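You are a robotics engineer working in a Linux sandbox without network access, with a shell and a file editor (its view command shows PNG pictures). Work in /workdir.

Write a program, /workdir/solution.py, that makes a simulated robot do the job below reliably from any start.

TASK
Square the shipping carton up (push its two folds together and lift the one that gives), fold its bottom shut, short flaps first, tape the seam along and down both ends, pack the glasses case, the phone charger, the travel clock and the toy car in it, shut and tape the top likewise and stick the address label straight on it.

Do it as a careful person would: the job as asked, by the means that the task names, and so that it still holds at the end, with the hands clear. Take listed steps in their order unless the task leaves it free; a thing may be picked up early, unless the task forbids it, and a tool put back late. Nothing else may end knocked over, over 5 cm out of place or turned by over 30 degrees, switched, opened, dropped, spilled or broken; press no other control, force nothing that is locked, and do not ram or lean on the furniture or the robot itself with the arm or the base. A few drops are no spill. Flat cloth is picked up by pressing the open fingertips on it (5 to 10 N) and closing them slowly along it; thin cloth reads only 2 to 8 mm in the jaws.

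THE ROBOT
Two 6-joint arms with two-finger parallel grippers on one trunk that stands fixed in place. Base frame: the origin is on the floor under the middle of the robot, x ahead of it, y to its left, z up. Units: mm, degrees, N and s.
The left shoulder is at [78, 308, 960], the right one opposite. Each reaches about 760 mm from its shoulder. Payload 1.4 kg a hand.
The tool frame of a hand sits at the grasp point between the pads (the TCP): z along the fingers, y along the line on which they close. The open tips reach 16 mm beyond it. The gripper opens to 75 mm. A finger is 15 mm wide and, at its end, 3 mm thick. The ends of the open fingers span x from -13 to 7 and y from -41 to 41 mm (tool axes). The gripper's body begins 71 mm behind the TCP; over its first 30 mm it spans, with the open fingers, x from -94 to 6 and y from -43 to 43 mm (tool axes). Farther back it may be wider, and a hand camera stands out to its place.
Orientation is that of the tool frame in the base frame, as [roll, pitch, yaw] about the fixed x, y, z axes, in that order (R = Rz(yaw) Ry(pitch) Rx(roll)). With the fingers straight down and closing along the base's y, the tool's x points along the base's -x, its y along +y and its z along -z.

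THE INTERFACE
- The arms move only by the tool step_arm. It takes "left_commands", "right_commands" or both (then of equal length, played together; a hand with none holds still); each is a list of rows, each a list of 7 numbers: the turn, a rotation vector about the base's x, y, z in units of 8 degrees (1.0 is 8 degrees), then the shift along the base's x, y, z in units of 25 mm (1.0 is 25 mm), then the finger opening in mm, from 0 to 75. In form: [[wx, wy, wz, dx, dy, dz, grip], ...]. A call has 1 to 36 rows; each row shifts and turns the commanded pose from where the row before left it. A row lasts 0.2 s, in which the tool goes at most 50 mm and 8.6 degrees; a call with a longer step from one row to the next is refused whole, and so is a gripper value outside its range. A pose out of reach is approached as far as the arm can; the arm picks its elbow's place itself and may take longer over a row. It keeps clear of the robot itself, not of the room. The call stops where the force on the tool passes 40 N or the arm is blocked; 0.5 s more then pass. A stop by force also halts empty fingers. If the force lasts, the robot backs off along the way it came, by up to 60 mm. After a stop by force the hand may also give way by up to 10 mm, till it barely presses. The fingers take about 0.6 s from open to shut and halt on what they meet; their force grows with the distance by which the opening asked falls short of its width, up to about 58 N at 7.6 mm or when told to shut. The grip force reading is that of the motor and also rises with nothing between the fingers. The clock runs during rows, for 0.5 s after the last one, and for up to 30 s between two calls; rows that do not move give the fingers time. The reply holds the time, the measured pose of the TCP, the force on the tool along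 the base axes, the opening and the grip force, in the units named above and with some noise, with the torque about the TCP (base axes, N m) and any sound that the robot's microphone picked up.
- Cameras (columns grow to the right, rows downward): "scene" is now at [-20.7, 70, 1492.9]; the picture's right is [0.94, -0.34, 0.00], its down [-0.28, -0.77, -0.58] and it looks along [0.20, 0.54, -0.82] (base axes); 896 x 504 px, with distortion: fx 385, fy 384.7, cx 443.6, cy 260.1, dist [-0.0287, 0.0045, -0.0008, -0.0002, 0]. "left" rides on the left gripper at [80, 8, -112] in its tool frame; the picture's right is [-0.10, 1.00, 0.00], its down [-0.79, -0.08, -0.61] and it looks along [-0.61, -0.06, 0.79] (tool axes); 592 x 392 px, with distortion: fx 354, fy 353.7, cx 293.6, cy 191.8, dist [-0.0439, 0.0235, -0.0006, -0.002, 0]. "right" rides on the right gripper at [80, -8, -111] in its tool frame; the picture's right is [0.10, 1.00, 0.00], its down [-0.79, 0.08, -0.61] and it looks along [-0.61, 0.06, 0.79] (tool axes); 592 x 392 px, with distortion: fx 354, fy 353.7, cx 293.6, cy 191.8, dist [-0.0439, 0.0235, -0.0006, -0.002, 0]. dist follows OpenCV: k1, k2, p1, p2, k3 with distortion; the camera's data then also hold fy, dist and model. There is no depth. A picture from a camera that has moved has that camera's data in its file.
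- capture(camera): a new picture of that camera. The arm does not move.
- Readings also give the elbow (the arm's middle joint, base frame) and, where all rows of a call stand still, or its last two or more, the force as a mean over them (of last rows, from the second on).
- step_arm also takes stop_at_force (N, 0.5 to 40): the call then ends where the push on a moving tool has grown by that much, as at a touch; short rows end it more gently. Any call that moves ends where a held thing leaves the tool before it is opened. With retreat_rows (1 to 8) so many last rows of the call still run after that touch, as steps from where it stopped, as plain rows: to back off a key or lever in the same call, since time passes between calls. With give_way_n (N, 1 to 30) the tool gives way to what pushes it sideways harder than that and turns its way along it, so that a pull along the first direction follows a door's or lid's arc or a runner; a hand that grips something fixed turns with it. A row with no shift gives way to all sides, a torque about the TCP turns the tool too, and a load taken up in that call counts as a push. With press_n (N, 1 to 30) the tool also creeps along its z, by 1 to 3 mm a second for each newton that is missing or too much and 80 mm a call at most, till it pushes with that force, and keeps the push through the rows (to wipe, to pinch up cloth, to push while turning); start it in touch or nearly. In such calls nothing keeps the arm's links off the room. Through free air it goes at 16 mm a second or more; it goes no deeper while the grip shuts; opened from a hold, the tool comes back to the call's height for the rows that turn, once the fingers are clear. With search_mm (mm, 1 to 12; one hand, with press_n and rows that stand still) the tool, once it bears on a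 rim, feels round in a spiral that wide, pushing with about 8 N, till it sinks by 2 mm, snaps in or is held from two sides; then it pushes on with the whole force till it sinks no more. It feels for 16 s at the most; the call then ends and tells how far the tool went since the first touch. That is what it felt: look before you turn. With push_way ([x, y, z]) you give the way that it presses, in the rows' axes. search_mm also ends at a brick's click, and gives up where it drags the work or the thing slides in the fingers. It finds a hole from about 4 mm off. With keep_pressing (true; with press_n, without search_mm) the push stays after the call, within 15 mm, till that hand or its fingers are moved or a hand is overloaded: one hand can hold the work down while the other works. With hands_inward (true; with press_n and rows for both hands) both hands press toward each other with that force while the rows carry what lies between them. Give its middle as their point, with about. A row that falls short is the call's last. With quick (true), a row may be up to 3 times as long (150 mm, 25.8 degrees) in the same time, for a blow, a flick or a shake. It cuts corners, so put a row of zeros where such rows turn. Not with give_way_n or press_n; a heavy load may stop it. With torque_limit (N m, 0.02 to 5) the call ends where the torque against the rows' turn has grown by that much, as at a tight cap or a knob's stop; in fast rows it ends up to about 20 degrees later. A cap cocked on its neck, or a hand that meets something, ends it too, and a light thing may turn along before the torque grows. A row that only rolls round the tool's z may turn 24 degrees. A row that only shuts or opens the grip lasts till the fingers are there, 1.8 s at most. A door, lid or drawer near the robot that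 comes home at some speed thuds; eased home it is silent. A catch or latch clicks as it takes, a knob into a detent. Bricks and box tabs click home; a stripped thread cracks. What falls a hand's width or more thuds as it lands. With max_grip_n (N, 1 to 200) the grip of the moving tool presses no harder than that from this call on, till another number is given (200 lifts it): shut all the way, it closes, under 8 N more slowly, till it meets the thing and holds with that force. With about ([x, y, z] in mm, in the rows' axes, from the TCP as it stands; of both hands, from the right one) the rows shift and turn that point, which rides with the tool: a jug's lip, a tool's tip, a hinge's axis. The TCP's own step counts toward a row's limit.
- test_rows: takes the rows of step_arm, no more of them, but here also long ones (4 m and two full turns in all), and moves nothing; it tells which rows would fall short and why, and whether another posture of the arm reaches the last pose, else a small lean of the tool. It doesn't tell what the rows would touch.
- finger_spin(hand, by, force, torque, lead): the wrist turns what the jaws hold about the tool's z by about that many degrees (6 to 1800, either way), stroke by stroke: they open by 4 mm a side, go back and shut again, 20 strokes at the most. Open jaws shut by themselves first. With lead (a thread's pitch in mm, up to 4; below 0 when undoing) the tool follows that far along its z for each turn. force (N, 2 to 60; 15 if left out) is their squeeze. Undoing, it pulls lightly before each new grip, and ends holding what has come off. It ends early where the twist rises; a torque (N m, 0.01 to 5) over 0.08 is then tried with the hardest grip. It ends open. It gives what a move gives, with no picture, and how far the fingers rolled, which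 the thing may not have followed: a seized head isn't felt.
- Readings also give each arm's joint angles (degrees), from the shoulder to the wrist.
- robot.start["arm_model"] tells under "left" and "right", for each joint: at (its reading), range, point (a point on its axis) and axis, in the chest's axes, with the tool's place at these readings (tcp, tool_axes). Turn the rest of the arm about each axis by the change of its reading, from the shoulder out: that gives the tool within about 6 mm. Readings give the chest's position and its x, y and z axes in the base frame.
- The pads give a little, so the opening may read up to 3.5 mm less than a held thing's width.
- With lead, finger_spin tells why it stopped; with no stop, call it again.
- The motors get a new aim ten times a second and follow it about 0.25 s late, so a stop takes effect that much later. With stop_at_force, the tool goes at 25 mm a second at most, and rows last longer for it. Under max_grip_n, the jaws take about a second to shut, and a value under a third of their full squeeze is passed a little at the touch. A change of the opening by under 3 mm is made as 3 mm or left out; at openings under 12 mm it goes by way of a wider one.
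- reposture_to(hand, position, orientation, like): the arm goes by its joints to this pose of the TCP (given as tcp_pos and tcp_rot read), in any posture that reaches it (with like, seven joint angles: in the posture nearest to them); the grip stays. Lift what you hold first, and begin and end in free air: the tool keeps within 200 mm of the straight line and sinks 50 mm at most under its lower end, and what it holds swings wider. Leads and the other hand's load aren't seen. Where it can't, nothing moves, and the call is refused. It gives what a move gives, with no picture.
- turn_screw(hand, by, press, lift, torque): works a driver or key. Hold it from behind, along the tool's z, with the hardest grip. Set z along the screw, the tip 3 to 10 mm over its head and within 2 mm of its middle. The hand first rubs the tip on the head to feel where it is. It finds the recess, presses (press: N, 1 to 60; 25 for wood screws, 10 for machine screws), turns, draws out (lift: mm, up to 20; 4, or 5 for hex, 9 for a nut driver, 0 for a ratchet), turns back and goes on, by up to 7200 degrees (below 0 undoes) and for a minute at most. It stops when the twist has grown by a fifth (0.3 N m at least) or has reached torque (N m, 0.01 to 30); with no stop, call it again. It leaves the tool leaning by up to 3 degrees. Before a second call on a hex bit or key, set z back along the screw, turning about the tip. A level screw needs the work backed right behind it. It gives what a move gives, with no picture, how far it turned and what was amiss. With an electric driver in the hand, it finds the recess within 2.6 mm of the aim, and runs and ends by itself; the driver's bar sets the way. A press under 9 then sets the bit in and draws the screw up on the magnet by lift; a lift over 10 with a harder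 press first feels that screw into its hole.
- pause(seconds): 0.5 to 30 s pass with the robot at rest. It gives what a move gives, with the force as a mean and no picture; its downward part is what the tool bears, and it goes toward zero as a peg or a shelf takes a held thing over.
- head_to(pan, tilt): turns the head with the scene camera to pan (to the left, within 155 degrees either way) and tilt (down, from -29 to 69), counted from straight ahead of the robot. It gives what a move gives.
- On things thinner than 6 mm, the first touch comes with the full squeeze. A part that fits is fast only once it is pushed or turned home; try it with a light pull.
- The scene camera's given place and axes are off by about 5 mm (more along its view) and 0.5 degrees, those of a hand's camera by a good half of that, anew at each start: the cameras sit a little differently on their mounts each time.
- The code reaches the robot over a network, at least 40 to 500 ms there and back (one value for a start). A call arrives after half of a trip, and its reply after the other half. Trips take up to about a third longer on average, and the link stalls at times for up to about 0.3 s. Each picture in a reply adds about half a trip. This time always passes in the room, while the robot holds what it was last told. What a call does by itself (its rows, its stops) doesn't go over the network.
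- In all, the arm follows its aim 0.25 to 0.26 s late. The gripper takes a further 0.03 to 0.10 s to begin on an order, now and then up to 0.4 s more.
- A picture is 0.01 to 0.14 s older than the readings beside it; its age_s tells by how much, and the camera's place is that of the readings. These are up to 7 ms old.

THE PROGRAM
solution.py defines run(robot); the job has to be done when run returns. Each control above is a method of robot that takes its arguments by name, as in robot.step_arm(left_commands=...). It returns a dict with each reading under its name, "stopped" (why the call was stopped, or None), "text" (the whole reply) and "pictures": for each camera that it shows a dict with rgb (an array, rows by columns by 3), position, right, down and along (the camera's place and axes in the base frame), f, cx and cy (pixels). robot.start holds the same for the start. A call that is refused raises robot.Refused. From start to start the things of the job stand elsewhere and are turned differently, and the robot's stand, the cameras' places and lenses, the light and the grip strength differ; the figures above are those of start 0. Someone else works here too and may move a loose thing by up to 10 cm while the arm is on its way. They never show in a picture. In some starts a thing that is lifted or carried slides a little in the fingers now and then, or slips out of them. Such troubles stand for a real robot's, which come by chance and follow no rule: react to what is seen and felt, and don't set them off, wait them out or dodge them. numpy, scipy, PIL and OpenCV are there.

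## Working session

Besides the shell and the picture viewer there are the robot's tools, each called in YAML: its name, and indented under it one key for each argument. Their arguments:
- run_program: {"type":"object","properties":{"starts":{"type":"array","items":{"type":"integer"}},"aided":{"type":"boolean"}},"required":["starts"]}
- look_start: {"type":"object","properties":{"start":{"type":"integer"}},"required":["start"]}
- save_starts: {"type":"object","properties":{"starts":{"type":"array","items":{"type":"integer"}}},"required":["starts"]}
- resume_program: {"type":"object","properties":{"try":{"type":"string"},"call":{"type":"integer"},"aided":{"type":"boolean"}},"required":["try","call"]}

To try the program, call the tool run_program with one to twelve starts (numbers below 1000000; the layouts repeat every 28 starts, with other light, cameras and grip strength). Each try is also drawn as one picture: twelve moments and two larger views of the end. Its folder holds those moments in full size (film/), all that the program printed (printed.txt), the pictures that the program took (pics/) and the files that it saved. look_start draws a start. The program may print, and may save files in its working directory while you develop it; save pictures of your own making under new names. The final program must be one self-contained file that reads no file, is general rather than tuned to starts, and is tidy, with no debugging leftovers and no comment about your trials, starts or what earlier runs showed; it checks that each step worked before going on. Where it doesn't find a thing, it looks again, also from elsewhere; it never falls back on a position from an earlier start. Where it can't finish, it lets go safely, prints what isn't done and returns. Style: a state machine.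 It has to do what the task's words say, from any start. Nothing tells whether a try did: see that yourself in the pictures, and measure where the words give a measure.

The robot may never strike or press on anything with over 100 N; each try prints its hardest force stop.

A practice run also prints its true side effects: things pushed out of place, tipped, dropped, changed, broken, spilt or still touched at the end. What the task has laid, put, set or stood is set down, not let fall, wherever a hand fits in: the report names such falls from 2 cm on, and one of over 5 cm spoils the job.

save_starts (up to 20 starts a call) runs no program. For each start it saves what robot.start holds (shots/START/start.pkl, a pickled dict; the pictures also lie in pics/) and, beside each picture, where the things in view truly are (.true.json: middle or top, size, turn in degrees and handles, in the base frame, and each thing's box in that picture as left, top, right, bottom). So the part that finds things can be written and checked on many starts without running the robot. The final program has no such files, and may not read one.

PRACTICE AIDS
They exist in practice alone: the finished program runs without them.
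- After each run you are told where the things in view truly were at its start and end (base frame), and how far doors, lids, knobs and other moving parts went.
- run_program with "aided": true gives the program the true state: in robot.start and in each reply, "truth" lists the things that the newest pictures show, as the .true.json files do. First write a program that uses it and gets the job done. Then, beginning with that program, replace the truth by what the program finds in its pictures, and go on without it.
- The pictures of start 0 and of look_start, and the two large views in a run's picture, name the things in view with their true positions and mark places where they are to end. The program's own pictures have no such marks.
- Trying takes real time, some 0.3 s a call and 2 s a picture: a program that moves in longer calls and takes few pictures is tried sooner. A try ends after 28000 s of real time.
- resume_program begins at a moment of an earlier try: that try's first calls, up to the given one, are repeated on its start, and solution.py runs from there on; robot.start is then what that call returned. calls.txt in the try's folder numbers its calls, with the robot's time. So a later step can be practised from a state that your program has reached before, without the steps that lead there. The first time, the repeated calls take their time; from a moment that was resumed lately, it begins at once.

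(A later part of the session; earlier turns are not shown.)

```bash
cd /workdir && cat src/c_sight.py src/d_things.py src/e_job.py src/z_run.py
```

```text
# ---------------------------------------------------------------- sight

class View:
    """A picture, its camera's place, and the parts of the robot that hide some of it."""

    def __init__(self, picture, screens):
        self.light = np.log(cv2.GaussianBlur(np.asarray(picture['rgb'], np.float32), (0, 0), 0.7) + 8)
        self.p = vec(*picture['position'])
        self.R = axes(vec(*picture['along']), vec(*picture['right']))
        self.K = np.array([[picture['f'], 0, picture['cx']], [0, picture.get('fy', picture['f']), picture['cy']],
                           [0, 0, 1]], float)
        self.distortion = vec(*picture.get('dist', [0] * 5))
        self.screens = screens[norm(screens[:, :3] - self.p) > 75]

    def moved(self, shift, turn):
        """The same view from a camera shifted and turned; what hides things near the camera goes along."""
        view = copy.copy(self)
        view.p, view.R = self.p + shift, turn @ self.R
        view.screens = carried(self.screens - (*self.p, 0), view.p, turn)
        return view

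    def project(self, points):
        local = (points - self.p) @ self.R
        depth = np.maximum(local[..., 2], 1)
        x, y = local[..., 0] / depth, local[..., 1] / depth
        square = np.minimum(x * x + y * y, 3)
        k1, k2, p1, p2, k3 = self.distortion
        scale = 1 + square * (k1 + square * (k2 + square * k3)) + 2 * np.clip(p1 * y + p2 * x, -0.1, 0.1)
        return np.stack([self.K[0, 0] * (x * scale + p2 * square) + self.K[0, 2],
                         self.K[1, 1] * (y * scale + p1 * square) + self.K[1, 2]], axis=-1)

    def shows(self, points, margin=0.03):
        """Which points are in the picture and not behind the robot."""
        pixels, distance = self.project(points), norm(points - self.p)
        centres = self.screens[:, :3] - self.p
        along = np.clip(unit(points - self.p) @ centres.T, 0, distance[..., None])
        aside = dot(centres, centres) - 2 * along * (unit(points - self.p) @ centres.T) + along ** 2
        hidden = (aside < (self.screens[:, 3] + margin * norm(centres)) ** 2).any(axis=-1)
        return ~hidden & (pixels > 3).all(axis=-1) & (pixels < vec(*self.light.shape[1::-1]) - 4).all(axis=-1)

    def hidden(self):
        """A mask of the pixels that the robot may hide."""
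        mask = np.zeros(self.light.shape[:2], np.uint8)
        for *centre, radius in self.screens:
            ring = axes(centre - self.p, Y)[:, :2] @ [cos(np.arange(0, 360, 30)), sin(np.arange(0, 360, 30))]
            cv2.fillPoly(mask, [self.project(centre + ring.T * (radius + 14)).astype(np.int32)], 1)
        return mask > 0


def sample(image, pixels):
    """An image's values at these pixels, with its channels last."""
    flat = pixels.reshape(-1, pixels.shape[-2], 2).astype(np.float32)
    parts = [cv2.remap(image, flat[k:k + 30000], None, cv2.INTER_LINEAR, borderMode=cv2.BORDER_REPLICATE)
             for k in range(0, len(flat), 30000)]
    return np.concatenate(parts).reshape(pixels.shape[:-1] + (-1,))


def contrast(inside, outside):
    """With one channel, how much higher the inside is; with more, how much it differs."""
    step = inside - outside
    return step[..., 0] if step.shape[-1] == 1 else norm(step)


class Outline:
    """Points on those edges of some blocks that a view shows against something farther off."""

    def __init__(self, view, blocks, spacing, covers=Blocks()):
        index, local, along = blocks.edge_points(spacing)
        points = blocks.world(index, local)
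        rays, distance = unit(points - view.p), norm(points - view.p)
        aside = unit(cross(rays, blocks.world(index, local + along) - points))
        one, other = (blocks.depths(view.p, unit(rays + sign * aside / distance[:, None])) - distance
                      for sign in (0.3, -0.3))
        keep = (np.minimum(one, other) > -4) & (np.minimum(one, other) < 12) & (np.maximum(one, other) > 25)
        keep &= covers.depths(view.p, rays) > distance - 2
        self.index, self.local, self.along = index[keep], local[keep], along[keep]
        self.outward = (aside * np.sign(one - other)[:, None])[keep]

    def points(self, blocks):
        return blocks.world(self.index, self.local)

    def normals(self, view, blocks):
        """The way out of the outline at each point, in the picture."""
        pixels = view.project(self.points(blocks))
        normals = unit(view.project(blocks.world(self.index, self.local + self.along)) - pixels)[:, ::-1] * (1, -1)
        return normals * np.sign(dot(view.project(self.points(blocks) + self.outward) - pixels, normals))[:, None]


def find_edges(cue, pixels, normals, reach):
    """How far along each normal the clearest edge of the cue lies, and how clear it is."""
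    steps = np.arange(-reach - 1.5, reach + 1.6, 0.5)
    profile = sample(cue, pixels[:, None] + normals[:, None] * steps[:, None])
    strength = contrast(profile[:, :-4], profile[:, 4:])
    steps = steps[2:-2]
    best = np.clip((strength * (1 - 0.5 * (steps / (reach + 1)) ** 2)).argmax(axis=1), 1, len(steps) - 2)
    before, peak, after = (strength[np.arange(len(best)), best + k] for k in (-1, 0, 1))
    between = np.clip(0.5 * (before - after) / np.minimum(before - 2 * peak + after, -1e-6), -1, 1)
    return steps[best] + 0.5 * between, peak


def fit_edges(model, cues, spread, reaches, spacing=6.0, covers=Blocks()):
    """The changes to a model that lay its outlines on the cues' edges, and each view's share of points that fit.

    model(changes) gives a view and some blocks for each cue; spread is how large each change may well be.
    """
    changes = np.zeros(len(spread))
    for reach in reaches:
        scene = model(changes)
        outlines = [Outline(view, blocks, spacing, covers) for view, blocks in scene]
        found = []
        for (view, blocks), outline, cue in zip(scene, outlines, cues):
            points, normals = outline.points(blocks), outline.normals(view, blocks)
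            found.append((normals, view.shows(points), *find_edges(cue, view.project(points), normals, reach)))
        normals, shown, offsets, strength = map(np.concatenate, zip(*found))
        places = [dot(normals, np.concatenate([view.project(outline.points(blocks))
                                               for (view, blocks), outline in zip(model(changes + nudge), outlines)]))
                  for nudge in np.vstack([0 * spread, np.diag(0.01 * spread)])]
        slopes = (places[1:] - places[0]).T / (0.01 * spread)
        step, noise = np.zeros(len(spread)), max(0.6, reach / 4)
        for _ in range(6):
            weights = shown * np.clip(2 * strength - 0.6, 0, 1) / (noise ** 2 + (offsets - slopes @ step) ** 2)
            step = np.linalg.solve((slopes.T * weights) @ slopes + np.diag(spread ** -2.0),
                                   (slopes.T * weights) @ offsets - changes / spread ** 2)
        changes = changes + step
    return changes, [(shown & (abs(offsets) < 1.5) & (strength > 0.4)).sum() / max(shown.sum(), 0.25 * len(shown))
                     for _, shown, offsets, strength in found]


def scan(view, cue, thing, radius, yaws, stride=5.0):
    """The place within a radius, and the yaw among those given, at which a thing's outline shows best."""
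    ticks = np.arange(-(radius // stride), radius // stride + 1) * stride
    shifts = np.stack(np.meshgrid(ticks, ticks, [0]), axis=-1).reshape(-1, 1, 3)
    open_view = 1 - view.hidden().astype(np.float32)
    best = (-np.inf, thing)
    for yaw in yaws:
        turned = thing.moved(NONE, yaw - thing.yaw)
        blocks = turned.blocks
        outline = Outline(view, blocks, max(7.0, blocks.half.max() / 8))
        points = outline.points(blocks)
        aside = outline.normals(view, blocks) * (1.2 + 0.6 * stride * view.K[0, 0] / norm(thing.centre - view.p))
        pixels = view.project(points + shifts)
        clear = np.clip(contrast(sample(cue, pixels - aside), sample(cue, pixels + aside)), -0.5, 1.3)
        seen = sample(open_view, pixels)[..., 0]
        scores = dot(np.tanh(clear), seen) / np.maximum(seen.sum(axis=1), 0.75 * len(points))
        if scores.max() > best[0]:
            best = (scores.max(), turned.moved(shifts[scores.argmax(), 0]))
    return best


def blobs(view, cue, height, size, count=4):
    """The places at some height over the table where the cue stands out most over a patch of this size."""
    grid = np.stack(np.meshgrid(np.arange(-100, 1000, 5.0), np.arange(-900, 900, 5.0), [height]), axis=-1)[:, :, 0]
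    pixels = view.project(grid)
    inside = (pixels > 0).all(axis=-1) & (pixels < view.light.shape[1::-1]).all(axis=-1)
    plan = sample(cue, pixels)[..., 0]
    plan = (cv2.GaussianBlur(plan, (0, 0), size / 20) - cv2.GaussianBlur(plan, (0, 0), size / 9)) * inside
    peaks = plan * (plan == cv2.dilate(plan, np.ones((9, 9))))
    return grid.reshape(-1, 3)[np.argsort(-peaks, axis=None)[:count]]


class Eyes:
    """The three cameras, with the faults of their mounts."""

    def __init__(self, robot, body):
        self.robot, self.body = robot, body
        self.faults = {camera: np.zeros(6) for camera in ('scene', *HANDS)}

    def raw(self, camera):
        """A view placed as the robot reads it, with the posture of the arm that carries the camera."""
        picture = self.robot.capture(camera=camera)['pictures'][camera]
        arms = self.body.arms
        screens = [arm.nominal.balls(arm.q, arm.width) if hand == camera else arm.balls(arm.q)
                   for hand, arm in arms.items()]
        view = View(picture, np.vstack(screens))
        return (view, arms[camera].reading, arms[camera].q) if camera in arms else (view,)

    @staticmethod
    def corrected(faults, chain, view, reading=None, q=None):
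        """A raw view, placed where its camera truly was."""
        shift, turn = NONE, np.eye(3)
        if reading:
            p, R = chain.pose(q)
            turn = R @ reading[1].T
            shift = p + turn @ (view.p - reading[0]) - view.p
        view = view.moved(shift, turn)
        view.p, view.R = view.p + view.R @ faults[:3], view.R @ from_rotvec(faults[3:])
        return view

    def view(self, camera='scene'):
        chain = self.body.arms[camera].chain if camera in HANDS else None
        return self.corrected(self.faults[camera], chain, *self.raw(camera))

    def calibrate(self, shots, thing):
        """Find the faults of arms and cameras from raw views of one thing; tell where it is and how each view fits."""
        arm_spread = [1, 0.4, 0.4, 1.3, 1.8, 2.2, 4, 3, 3, 0.6, 0.5, 2.5, 2.5, 3, 0.25, 0.25, 0.2]
        spread = vec(*arm_spread, *arm_spread, 5, 5, 8, 0.5, 0.5, 0.5, 15, 15, 3)

        def unpack(changes):
            chains = {hand: Chain(hand, changes[k:k + 11]) for hand, k in zip(HANDS, (0, 17))}
            faults = {'left': changes[11:17], 'right': changes[28:34], 'scene': changes[34:40]}
            return chains, faults, thing.moved(vec(*changes[40:42], 0), changes[42])

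        def model(changes):
            chains, faults, placed = unpack(changes)
            blocks = placed.blocks
            return [(self.corrected(faults[camera], chains.get(camera), *shot), blocks) for camera, shot in shots]

        cues = [brownness(shot[0]) for _, shot in shots]
        changes, shares = fit_edges(model, cues, spread, (50, 35, 20, 10, 5, 3, 3), spacing=8)
        chains, self.faults, placed = unpack(changes)
        for hand, arm in self.body.arms.items():
            q = arm.joints(arm.aim)
            arm.chain = chains[hand]
            arm.aim = arm.posture(q)
        return placed, shares


# Cues: images in which a thing stands out from its surroundings by about 1.

def brownness(view):
    return (view.light[..., 0] - view.light[..., 2]) / 0.3


def red_tint(view):
    tint = view.light[..., 0] - view.light[..., 1]
    return tint - np.median(tint)


def redness(view):
    return np.clip(red_tint(view) - 0.25, 0, 0.5) / 0.35


def leather(view):
    tint = cv2.GaussianBlur(red_tint(view), (0, 0), 1)
    near_red = cv2.dilate((tint > 0.6).astype(np.float32), np.ones((7, 7)))
    return np.clip(tint, 0, 0.3) / 0.2 * (1 - near_red)


def tealness(view):
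    return np.clip(-red_tint(view), 0, 0.5) / 0.3


def whiteness(view):
    return view.light.min(axis=2) / 0.25


def darkness(view):
    return -view.light[..., 0] / 0.6


def colour(view):
    return view.light / 0.25
# ---------------------------------------------------------------- the things

LENGTH, WIDTH, BOARD, FLAP, SLOT = 220.0, 150.0, 3.7, 76.0, 6.0
LONG_HINGE, SHORT_HINGE = 50.7, 46.8             # from the middle of the walls
LEAFLET_LEAN = 33.0

SHAPES = {
    'table': Blocks(upright((0, 0, -1), (1200, 820, 2))),
    'leaflet': Blocks((rot(X, -LEAFLET_LEAN) @ Z * 148.5, rot(X, -LEAFLET_LEAN), (210, 1, 148.5))),
    'tray': Blocks(upright((0, 0, 13), (240, 200, 2))),
    'feeder': Blocks(upright((0, 10, 37), (120, 100, 74))),
    'label': Blocks(upright((0, 0, 74.5), (76, 114, 1))),
    'gun': Blocks(upright((-90, -17, 29), (125, 20, 30)),
                  *(upright((35, 8, 29), (108, 21.5, 50), yaw) for yaw in np.arange(0, 180, 22.5))),
    'case': Blocks(upright((0, 0, 22), (145, 54, 22)), upright((0, 0, 22), (133, 42, 36))),
    'charger': Blocks(upright((0, 0, 31), (30, 42, 2))),
    'clock': Blocks(upright((0, 0, 32), (56, 28, 56))),
    'car': Blocks(upright((0, 0, 20), (30, 76, 16)), upright((0, 0, 34), (28, 34, 14))),
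}
# What is in the arms' way besides; nothing is known of the room on either side of the table.
BULK = {
    'table': Blocks(upright((-700, -200, 0), (200, 1600, 2000)), upright((700, -200, 0), (200, 1600, 2000))),
    'tray': Blocks(upright((0, 0, 7), (240, 200, 14))),
    'gun': Blocks(upright((115, -30, 29), (82, 70, 58)), upright((35, -5, 29), (130, 90, 58))),
    'charger': Blocks(upright((0, 0, 18), (30, 42, 28))),
}
CUES = {'carton': brownness, 'table': colour, 'leaflet': whiteness, 'tray': colour, 'feeder': darkness,
        'label': whiteness, 'gun': brownness, 'case': leather, 'charger': whiteness, 'clock': tealness, 'car': redness}
GOODS = ('case', 'car', 'clock', 'charger')


@dataclass
class Thing:
    """A rigid thing on the table."""
    name: str
    centre: np.ndarray
    yaw: float = 0.0

    @property
    def R(self):
        return rot(Z, self.yaw)

    @property
    def blocks(self):
        return SHAPES[self.name].placed(self.centre, self.R)

    @property
    def bulk(self):
        return self.blocks + BULK.get(self.name, Blocks()).placed(self.centre, self.R)

    def point(self, *local):
        return self.centre + self.R @ local

    def moved(self, shift, turn=0.0):
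        return replace(self, centre=self.centre + shift, yaw=self.yaw + turn)


@dataclass
class Flap:
    """The hinge of a flap: its middle, the ways along it, into the carton and up the open flap, and its length."""
    hinge: np.ndarray
    along: np.ndarray
    inward: np.ndarray
    up: np.ndarray
    length: float

    def radial(self, angle):
        return self.up * cos(angle) + self.inward * sin(angle)

    def normal(self, angle):
        """The way that the flap's outer face looks."""
        return self.radial(angle - 90)

    def point(self, angle, radius, off=0.0, along=0.0):
        return self.hinge + self.radial(angle) * radius + self.normal(angle) * off + self.along * along


@dataclass
class Carton(Thing):
    """The carton. Its centre is the spot of the table under its middle, and its x runs along its length.

    Its walls make the angle corner with each other. Its sides count from the end at +x to the left;
    upper and lower hold their flaps' angles. A lying carton's upper flaps point to its -y.
    """
    lying: bool = True
    corner: float = 2.0
    upper: tuple = (0, 0, 0, 0)
    lower: tuple = (0, 0, 0, 0)

    @property
    def frame(self):
        """The middle of the walls, and axes with z toward the upper flaps."""
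        if self.lying:
            return self.centre + Z * (BOARD + WIDTH / 2 * sin(self.corner)), self.R @ rot(X, 90)
        return self.centre + Z * (LONG_HINGE + (BOARD / 2 if any(self.lower) else FLAP)), self.R

    def flap(self, side, end=1):
        middle, R = self.frame
        length, width = R[:, 0] * LENGTH, R @ heading(self.corner) * WIDTH
        out, along = ((length, width), (width, -length), (-length, -width), (-width, length))[side]
        inward, up = cross(R[:, 2], unit(along)), R[:, 2] * end
        hinge = middle + out / 2 - inward * BOARD / 2 + up * (LONG_HINGE if side % 2 else SHORT_HINGE)
        return Flap(hinge, unit(along), inward, up, norm(along) - SLOT)

    @property
    def blocks(self):
        blocks = []
        for side in range(4):
            flaps = self.flap(side), self.flap(side, -1)
            for flap, angle in zip(flaps, (self.upper[side], self.lower[side])):
                blocks.append((flap.point(angle, FLAP / 2), np.c_[flap.along, flap.normal(angle), flap.radial(angle)],
                               (flap.length / 2, BOARD / 2, FLAP / 2)))
            blocks.append(((flaps[0].hinge + flap.hinge) / 2, np.c_[flap.along, flap.inward, flap.up],
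                           ((flap.length + SLOT) / 2, BOARD / 2, norm(flaps[0].hinge - flap.hinge) / 2)))
        return Blocks(*blocks)


def on_table(point):
    return vec(point[0], point[1], TABLE_TOP)


def refine(view, thing, cue, reaches=(5, 3, 2), covers=Blocks()):
    """A thing's exact place, from a near guess, and the share of its outline that shows there."""
    def placed(changes):
        return thing.moved(vec(*changes[:2], 0), changes[2])

    spacing = max(3.0, thing.blocks.half.max() / 30)
    changes, shares = fit_edges(lambda changes: [(view, placed(changes).blocks)], [cue], vec(15, 15, 8),
                                reaches, spacing, covers)
    return placed(changes), shares[0]


def search(view, thing, cue, seeds, radius, yaws, stride=5.0):
    """The best match of a thing near any of the seeds, with its score."""
    score, found = max((scan(view, cue, replace(thing, centre=on_table(seed)), radius, yaws, stride)
                        for seed in seeds), key=lambda match: match[0])
    return score, refine(view, found, cue, (stride + 1, 3, 2))[0]


def survey(view):
    """All things on the table as one view shows them, each with the score of its match."""
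    found = {}

    def find(thing, seeds, radius, yaws, stride):
        found[thing.name] = search(view, thing, CUES[thing.name](view), seeds, radius, yaws, stride)
        return found[thing.name][1]

    carton = find(Carton('carton', NONE), blobs(view, brownness(view), 750, 300), 48, range(0, 180, 4), 8)
    find(Thing('gun', NONE), blobs(view, redness(view), 790, 110, 3), 56, range(0, 360, 8), 8)
    clock = find(Thing('clock', NONE), blobs(view, tealness(view), 780, 50, 3), 15, range(0, 180, 8), 3)
    case = find(Thing('case', NONE), [clock.centre], 160, range(0, 180, 6), 5)
    find(Thing('car', NONE), [clock.centre], 160, range(0, 180, 8), 4)
    tray = find(Thing('tray', NONE), [(clock.centre + case.centre) / 2], 45, range(0, 180, 2), 3)
    find(Thing('charger', NONE), [tray.centre], 110, range(0, 180, 10), 4)
    print_closed = cv2.morphologyEx(whiteness(view), cv2.MORPH_CLOSE, np.ones((5, 5)))
    label = find(Thing('label', NONE), blobs(view, print_closed, 815, 80, 12), 20, range(0, 180, 5), 4)
    find(Thing('feeder', NONE), [label.centre], 36, [label.yaw, label.yaw - 180], 4)
    leaflet = find(Thing('leaflet', NONE), [carton.centre + X * 200], 320, range(-150, -30, 3), 8)
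    find(Thing('table', NONE), [leaflet.centre], 120, leaflet.yaw + np.arange(-15, 15), 6)
    found['carton'] = found['carton'][0], min((carton, carton.moved(NONE, -180)), key=lambda c: slot_light(view, c))
    return found


def slot_light(view, carton):
    """How light a view is where a flat carton has its two dark slots."""
    slots = [carton.flap(1, end).point(0, radius, BOARD / 2, LENGTH / 2 + aside)
             for end in (1, -1) for radius in range(10, 70, 5) for aside in range(-6, 7)]
    return sample(whiteness(view), view.project(np.array(slots))).reshape(-1, 13).min(axis=1).mean()
# ---------------------------------------------------------------- the job

TABLE = Blocks(upright((500, 0, TABLE_TOP - 100), (3000, 3000, 200)))
CAMERA_AT = vec(80, 0, -112)                     # in the tool's axes
CLEAR_SIGHT = unit(vec(-0.38, 0, 0.92))          # where a hand camera looks past the fingers


class Job:
    """The state machine. Each state looks, acts, checks what came of it and returns the next state."""

    def __init__(self, robot):
        self.robot = robot
        self.body = Body(robot)
        self.eyes = Eyes(robot, self.body)
        self.things = {}

    def obstacles(self, *spared):
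        return sum((thing.bulk for name, thing in self.things.items() if name not in spared), TABLE + TRUNK)

    def park(self, *hands, posture=PARKED):
        self.body.travel(self.obstacles(), **{hand: self.body.arms[hand].posture(posture) for hand in hands or HANDS})

    def viewpoints(self, hand, target, distances, tilt):
        """Free postures in which a hand's camera looks at a point."""
        arm, rng, postures = self.body.arms[hand], np.random.default_rng(0), []
        for _ in range(500):
            R = rot(heading(rng.uniform(0, 360)), rng.uniform(0, tilt)) @ axes(-Z, heading(rng.uniform(0, 360)))
            R = R @ axes(CLEAR_SIGHT, X).T
            postures.append(arm.joints(Aim(target, R, CAMERA_AT + CLEAR_SIGHT * rng.uniform(*distances))))
        postures = np.array(postures)
        free = self.body.clearance(self.obstacles(), **{hand: postures}).min(axis=1) > 40
        return postures[free & (joint_room(postures) > 8)]

    def look_round(self):
        self.robot.head_to(pan=self.robot.start['head pan, tilt'][0], tilt=52)
        views = []
        for posture in (PARKED_INWARD, PARKED):
            self.park(posture=posture)
            views.append(self.eyes.view())
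        other, view = views
        hidden = view.hidden()
        view.light[hidden], view.screens = other.light[hidden], view.screens[:0]
        self.things = {name: thing for name, (score, thing) in survey(view).items()}
        return self.calibrate

    def calibrate(self):
        carton, shots = self.things['carton'], [('scene', self.eyes.raw('scene'))]
        for hand in HANDS:
            postures, chosen = self.viewpoints(hand, carton.centre, (250, 370), 45), []
            for _ in range(7):
                unlike = [norm((postures - q) * (1, 1, 1, 1, 1.5, 0.6)) for q in chosen or [postures.mean(axis=0)]]
                chosen.append(postures[np.min(unlike, axis=0).argmax()])
            for q in sorted(chosen, key=lambda q: q[5]):
                self.body.travel(self.obstacles(), **{hand: self.body.arms[hand].posture(q)})
                shots.append((hand, self.eyes.raw(hand)))
            self.park(hand)
        self.things['carton'], shares = self.eyes.calibrate(shots, carton)
        return None
def run(robot):
    job = Job(robot)
    state = job.look_round
    while state:
        state = state()
```

```bash
cd /workdir && for f in dev/all.py dev/build.py dev/hooks.py dev/mock.py dev/x_data.py dev/t1.py dev/t2.py; do echo "#### $f"; cat $f; done
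```

```text
#### dev/all.py
# the program's sources in one namespace
import glob,sys,pickle,json,time
open('/tmp/prog.py','w').write('\n\n'.join(open(f).read() for f in sorted(glob.glob('/workdir/src/*.py')))+'\nSTOP=FILM=[];RESUME=None\n'+open('/workdir/dev/hooks.py').read())
exec(compile(open('/tmp/prog.py').read(),'/tmp/prog.py','exec')); Dev.log=sys.stdout
def shots(run):
    f=open(run+'/shots.pkl','rb'); out=[]
    try:
        while 1: out.append(pickle.load(f))
    except EOFError: return out
class Fake:
    class Refused(Exception): pass
    start=pickle.load(open('/workdir/shots/27/start.pkl','rb'))
    def capture(s,camera): return {'pictures':{camera:s.pic}}
def job_at(d,pic=None):
    j=Dev.job=Job(Fake()); thaw(j,copy.deepcopy(d)); j.robot.pic=pic; return j
def job_of(pattern): return job_at(pickle.load(open(sorted(glob.glob('/workdir/runs/'+pattern))[-1],'rb'))[2])
np.set_printoptions(precision=1,suppress=True,linewidth=200)
def draw(im,view,blocks,col=(0,255,0),k=1,sp=4):
    o=Outline(view,blocks,sp); P=o.points(blocks)
    for (x,y),s in zip((view.project(P)+.5)*k-.5,view.shows(P)):
        if abs(x)<1e4 and abs(y)<1e4: cv2.circle(im,(round(x),round(y)),0,col if s else (255,0,255),-1)
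def big(rgb,k=1): return cv2.resize(np.ascontiguousarray(rgb[...,::-1]),None,fx=k,fy=k,interpolation=cv2.INTER_CUBIC)
def tile(ims,cols,out='/tmp/m.png'):
    ims=list(ims)
    while len(ims)%cols: ims.append(ims[0]*0)
    cv2.imwrite(out,np.vstack([np.hstack(ims[i:i+cols]) for i in range(0,len(ims),cols)]))
TRUE={'tray':'lost property tray','feeder':'label feeder','label':'address label','gun':'red tape gun','case':'glasses case','charger':'phone charger','clock':'travel clock','car':'toy car'}
#### dev/build.py
# build.py final | build.py [STOP=a,b] [FILM=a,b] [RESUME=runs/x/sNNNN_state.pkl] [FIRST=state] [STRICT=0] [X=dev/extra.py]
import sys,glob
src='\n\n'.join(open(f).read() for f in sorted(glob.glob('/workdir/src/*.py')))
src=src.replace('\n\n\n    # ---','\n\n    # ---')
if sys.argv[1:]!=['final']:
    o=dict(a.split('=') for a in sys.argv[1:])
    src+='\nSTOP=%r; FILM=%r; RESUME=%r; FIRST=%r; STRICT=%s\n'%(o.get('STOP','').split(','),[f for f in o.get('FILM','').split(',') if f],o.get('RESUME') and '/workdir/'+glob.glob(o['RESUME'])[0],o.get('FIRST'),o.get('STRICT','1'))
    src+=open('/workdir/dev/hooks.py').read()+(open(o['X']).read() if 'X' in o else '')
compile(src,'solution.py','exec'); open('/workdir/solution.py','w').write(src)
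#### dev/hooks.py
# appended to the sources in development builds: logging, saving and resuming
import pickle,time,traceback,os
np.set_printoptions(precision=1,suppress=True,linewidth=220)
class Dev: log=None; n=0; t=0; T={}; job=None; shots=None; tn={}
def say(*a):
    if Dev.log is None: Dev.log=open('log.txt','w')
    print(*[('%.1f'%x if isinstance(x,float) else x) for x in a],file=Dev.log,flush=True)
class Spy:
    def __init__(s,robot): s.r=robot; s.start=robot.start; s.Refused=robot.Refused
    def __getattr__(s,name):
        def call(**k):
            Dev.n+=1; r=getattr(s.r,name)(**k); Dev.t=r.get('time_s',Dev.t)
            for t in r.get('truth') or []: n=t['name'].replace('shipping carton','C'); Dev.T[n]=t; Dev.tn[n]=Dev.n
            odd=[l[:260] for l in r['text'].split('\n') if l and not l.startswith(('taken','time_s','chest','head p','left joints allow','right joints allow')+tuple(h+'_'+k for h in HANDS for k in ('tcp','force:','wrist','width','gripper_f','joint','elbow','mean')))]
            if odd: say('  >>',Dev.n,*odd)
            if name=='capture':
                Dev.shots=Dev.shots or open('shots.pkl','wb'); c=k['camera']
                pickle.dump((Dev.n,c,r['pictures'][c],freeze(),r.get('truth')),Dev.shots); Dev.shots.flush()
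            return r
        return call
def freeze():
    j=Dev.job; return dict(arms=j.body.arms,eyes={k:v for k,v in j.eyes.__dict__.items() if k not in('robot','body')},job={k:v for k,v in j.__dict__.items() if k not in('robot','body','eyes')})
def thaw(j,d):
    for h in HANDS: j.body.arms[h].__dict__.update(d['arms'][h].__dict__)
    j.eyes.__dict__.update(d['eyes']); j.__dict__.update(d['job'])
def truth():
    T={n:t for n,t in Dev.T.items() if Dev.tn[n]==Dev.n}
    return ' '.join('%s=%.0f'%(''.join('k' if w=='back' else w[0] for w in n.split()[1:]),t['now']) for n,t in sorted(T.items()) if 'now' in t and abs(t['now'])>2.5 and n not in('C back wall','C left wall'))+(' C=%s,%s,%s'%(vec(*T['C']['centre']),T['C']['yaw'],T['C']['tilt']) if 'C' in T else '')
_move=Body.move
def move(self,left=None,right=None,**k):
    r=_move(self,left,right,**k); st=[f.name for f in traceback.extract_stack()[-6:-1]]
    if 'travel' not in st and 'settle' not in st:
        say('  %d %s'%(Dev.n,[n for n in st if n not in('go','reach')][-1]),*['%s e%s F%s w%.0f'%(a.hand[0],a.miss().round(),a.force.round(),a.width) for a,p in zip(self.arms.values(),(left,right)) if p],truth())
        if FILM and any(n in st for n in FILM): self.robot.capture(camera='scene')
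    return r
Body.move=move
def register():
    import sys,types
    m=sys.modules.setdefault('prog',types.ModuleType('prog'))
    for c in (Chain,Arm,Aim,Load,Thing,Carton,Blocks,View,Flap): c.__module__='prog'; setattr(m,c.__name__,c)
register()
def run(robot):
    robot=Spy(robot)
    if 'left_tcp_pos' not in robot.start: robot.start=robot.pause(seconds=0.5)
    job=Dev.job=Job(robot); state=job.look_round
    if RESUME:
        n,name,d=pickle.load(open(RESUME,'rb')); thaw(job,d); state=getattr(job,FIRST or name); Dev.n+=n
    while state and state.__name__ not in STOP:
        pickle.dump((Dev.n,state.__name__,freeze()),open('s%04d_%s.pkl'%(Dev.n,state.__name__),'wb')); say('==',state.__name__,Dev.n,'t',Dev.t,'cpu',time.process_time())
        try: state=job.step(state) if hasattr(job,'step') and not STRICT else state()
        except Exception as e: say(traceback.format_exc()[-700:] if not isinstance(e,Setback) else 'SETBACK %s'%e); print('failed in',state.__name__,e); return
    name=state.__name__ if state else 'end'; pickle.dump((Dev.n,name,freeze()),open('s%04d_%s.pkl'%(Dev.n,name),'wb')); say('== stop',name,Dev.n,Dev.t)
    if 'extra' in globals(): extra(job)
#### dev/mock.py
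# dry run of solution.py on a robot that simply follows its rows
import sys,pickle,runpy,os
sys.path.insert(0,'/workdir/dev')
from kin import *
class Mock:
    class Refused(Exception): pass
    def __init__(s,n):
        s.start=pickle.load(open(f'/workdir/shots/{n}/start.pkl','rb')); s.start['truth']=__import__('json').load(open(f'/workdir/shots/{n}/pics/000_scene.true.json'))['things']; s.S=dict(s.start); s.S['text']=''; s.S['stopped']=None
    def step_arm(s,**k):
        for h in HANDS:
            rows=k.get(h+'_commands')
            if rows is None: continue
            assert 1<=len(rows)<=36
            p,R=np.array(s.S[h+'_tcp_pos']),from_rpy(s.S[h+'_tcp_rot'])
            for r in rows:
                assert len(r)==7 and 0<=r[6]<=75
                if not k.get('quick'): assert np.linalg.norm(r[3:6])*25<=50 and np.linalg.norm(r[:3])*8<=8.6,r
                p=p+np.array(r[3:6])*25; R=from_rotvec(np.array(r[:3])*8)@R
            s.S[h+'_tcp_pos']=list(p); s.S[h+'_tcp_rot']=list(to_rpy(R)); s.S[h+'_width']=r[6]; s.S[h+'_joint angles']=list(np.insert(ik(h,p,R),2,0))
        return dict(s.S)
    def reposture_to(s,hand,position,orientation,like=None):
        s.S[hand+'_tcp_pos']=position; s.S[hand+'_tcp_rot']=orientation; return dict(s.S)
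    def capture(s,camera): return {'text':'','stopped':None,'truth':s.S['truth'],'pictures':{camera:s.start['pictures'][camera]}}
    def __getattr__(s,n): return lambda **k: dict(s.S)
os.makedirs('/tmp/mock',exist_ok=True); os.chdir('/tmp/mock')
runpy.run_path('/workdir/solution.py')['run'](Mock(sys.argv[1] if len(sys.argv)>1 else 27))
if os.path.exists('log.txt'): print(''.join(l for l in open('log.txt') if '!!' in l)[:3000])
print('mock ok')
#### dev/x_data.py
def extra(j):
    for h,n in (('right','tray'),('right','label'),('left','gun')):
        try:
            Q=j.viewpoints(h,j.things[n].centre+Z*40,(220,300),35); q=Q[norm((Q-PARKED)*(0,0,0,0,1,.3)).argmin()]
            j.body.travel(j.obstacles(),**{h:j.body.arms[h].posture(q)}); j.eyes.view(h)
        except Exception as e: say(n,e)
    j.park()
#### dev/t1.py
from all import *
def report(s,F,T):
    out=[]
    for n,(sc,f) in F.items():
        tt=T.get(TRUE.get(n)); out.append('%s %.2f'%(n[:4],sc)+(' (%.0f %.0f %.0f)'%(*(f.centre-tt['centre'])[:2],wrap(f.yaw-tt['yaw'],180)) if tt else ' %.0f'%f.yaw if n=='carton' else ''))
    print(s,*out)
if __name__=='__main__':
  ims=[]
  for s in (27,3,8,10):
    d=pickle.load(open(f'/workdir/runs/050_start{s}/survey.pkl','rb')); T={t['name']:t for e in d for t in e[1]['truth']}
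    c,r,A=d[0]; v=View(r['pictures'][c],np.vstack([Chain(h).balls(A[h][2],75) for h in HANDS])); im=big(r['pictures'][c]['rgb'])
    F=survey(v); report(s,F,T); [draw(im,v,f.blocks,sp=6) for _,f in F.values()]; im[v.hidden()]//=2; ims.append(im)
  tile(ims,2)
#### dev/t2.py
from all import *
for s in (27,3,8,10):
    d=pickle.load(open(f'/workdir/runs/050_start{s}/survey.pkl','rb')); S=[]
    for c,r,A in d:
        v=View(r['pictures'][c],np.vstack([Chain(h).balls(A[h][2],75) for h in HANDS]))
        S.append((c,(v,) if c=='scene' else (v,A[c][:2],A[c][2]-LASH*A[c][3])))
    v=S[0][1][0]; c=search(v,Carton('carton',NONE),brownness(v),blobs(v,brownness(v),750,300),48,range(-180,0,4),8)[1]; res=[]
    Q=np.array([(40,50,70,60,90,40),(40,40,110,-20,90,0),(30,50,80,0,130,-60),(20,50,90,20,50,90),(0,40,90,50,90,0)],float)
    for sub in (S[:1]+S[5:],S[:1]+S[5:12]+S[31:38],S[:1]+S[12:19]+S[38:45],S[:1]+S[22:29]+S[48:55]):
        j=Job(Fake()); t=time.time(); p,sh=j.eyes.calibrate(sub,c)
        res.append(np.array([(j.body.arms[h].chain.pose(Q)[0]-p.centre)@p.R for h in HANDS]))
        print(s,'%.1fs'%(time.time()-t),p.centre,'%.1f'%p.yaw,'shares',np.percentile(sh,[0,50])*100,'dev',abs(res[-1]-res[0]).max(1).ravel(),j.eyes.faults['scene'])
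```

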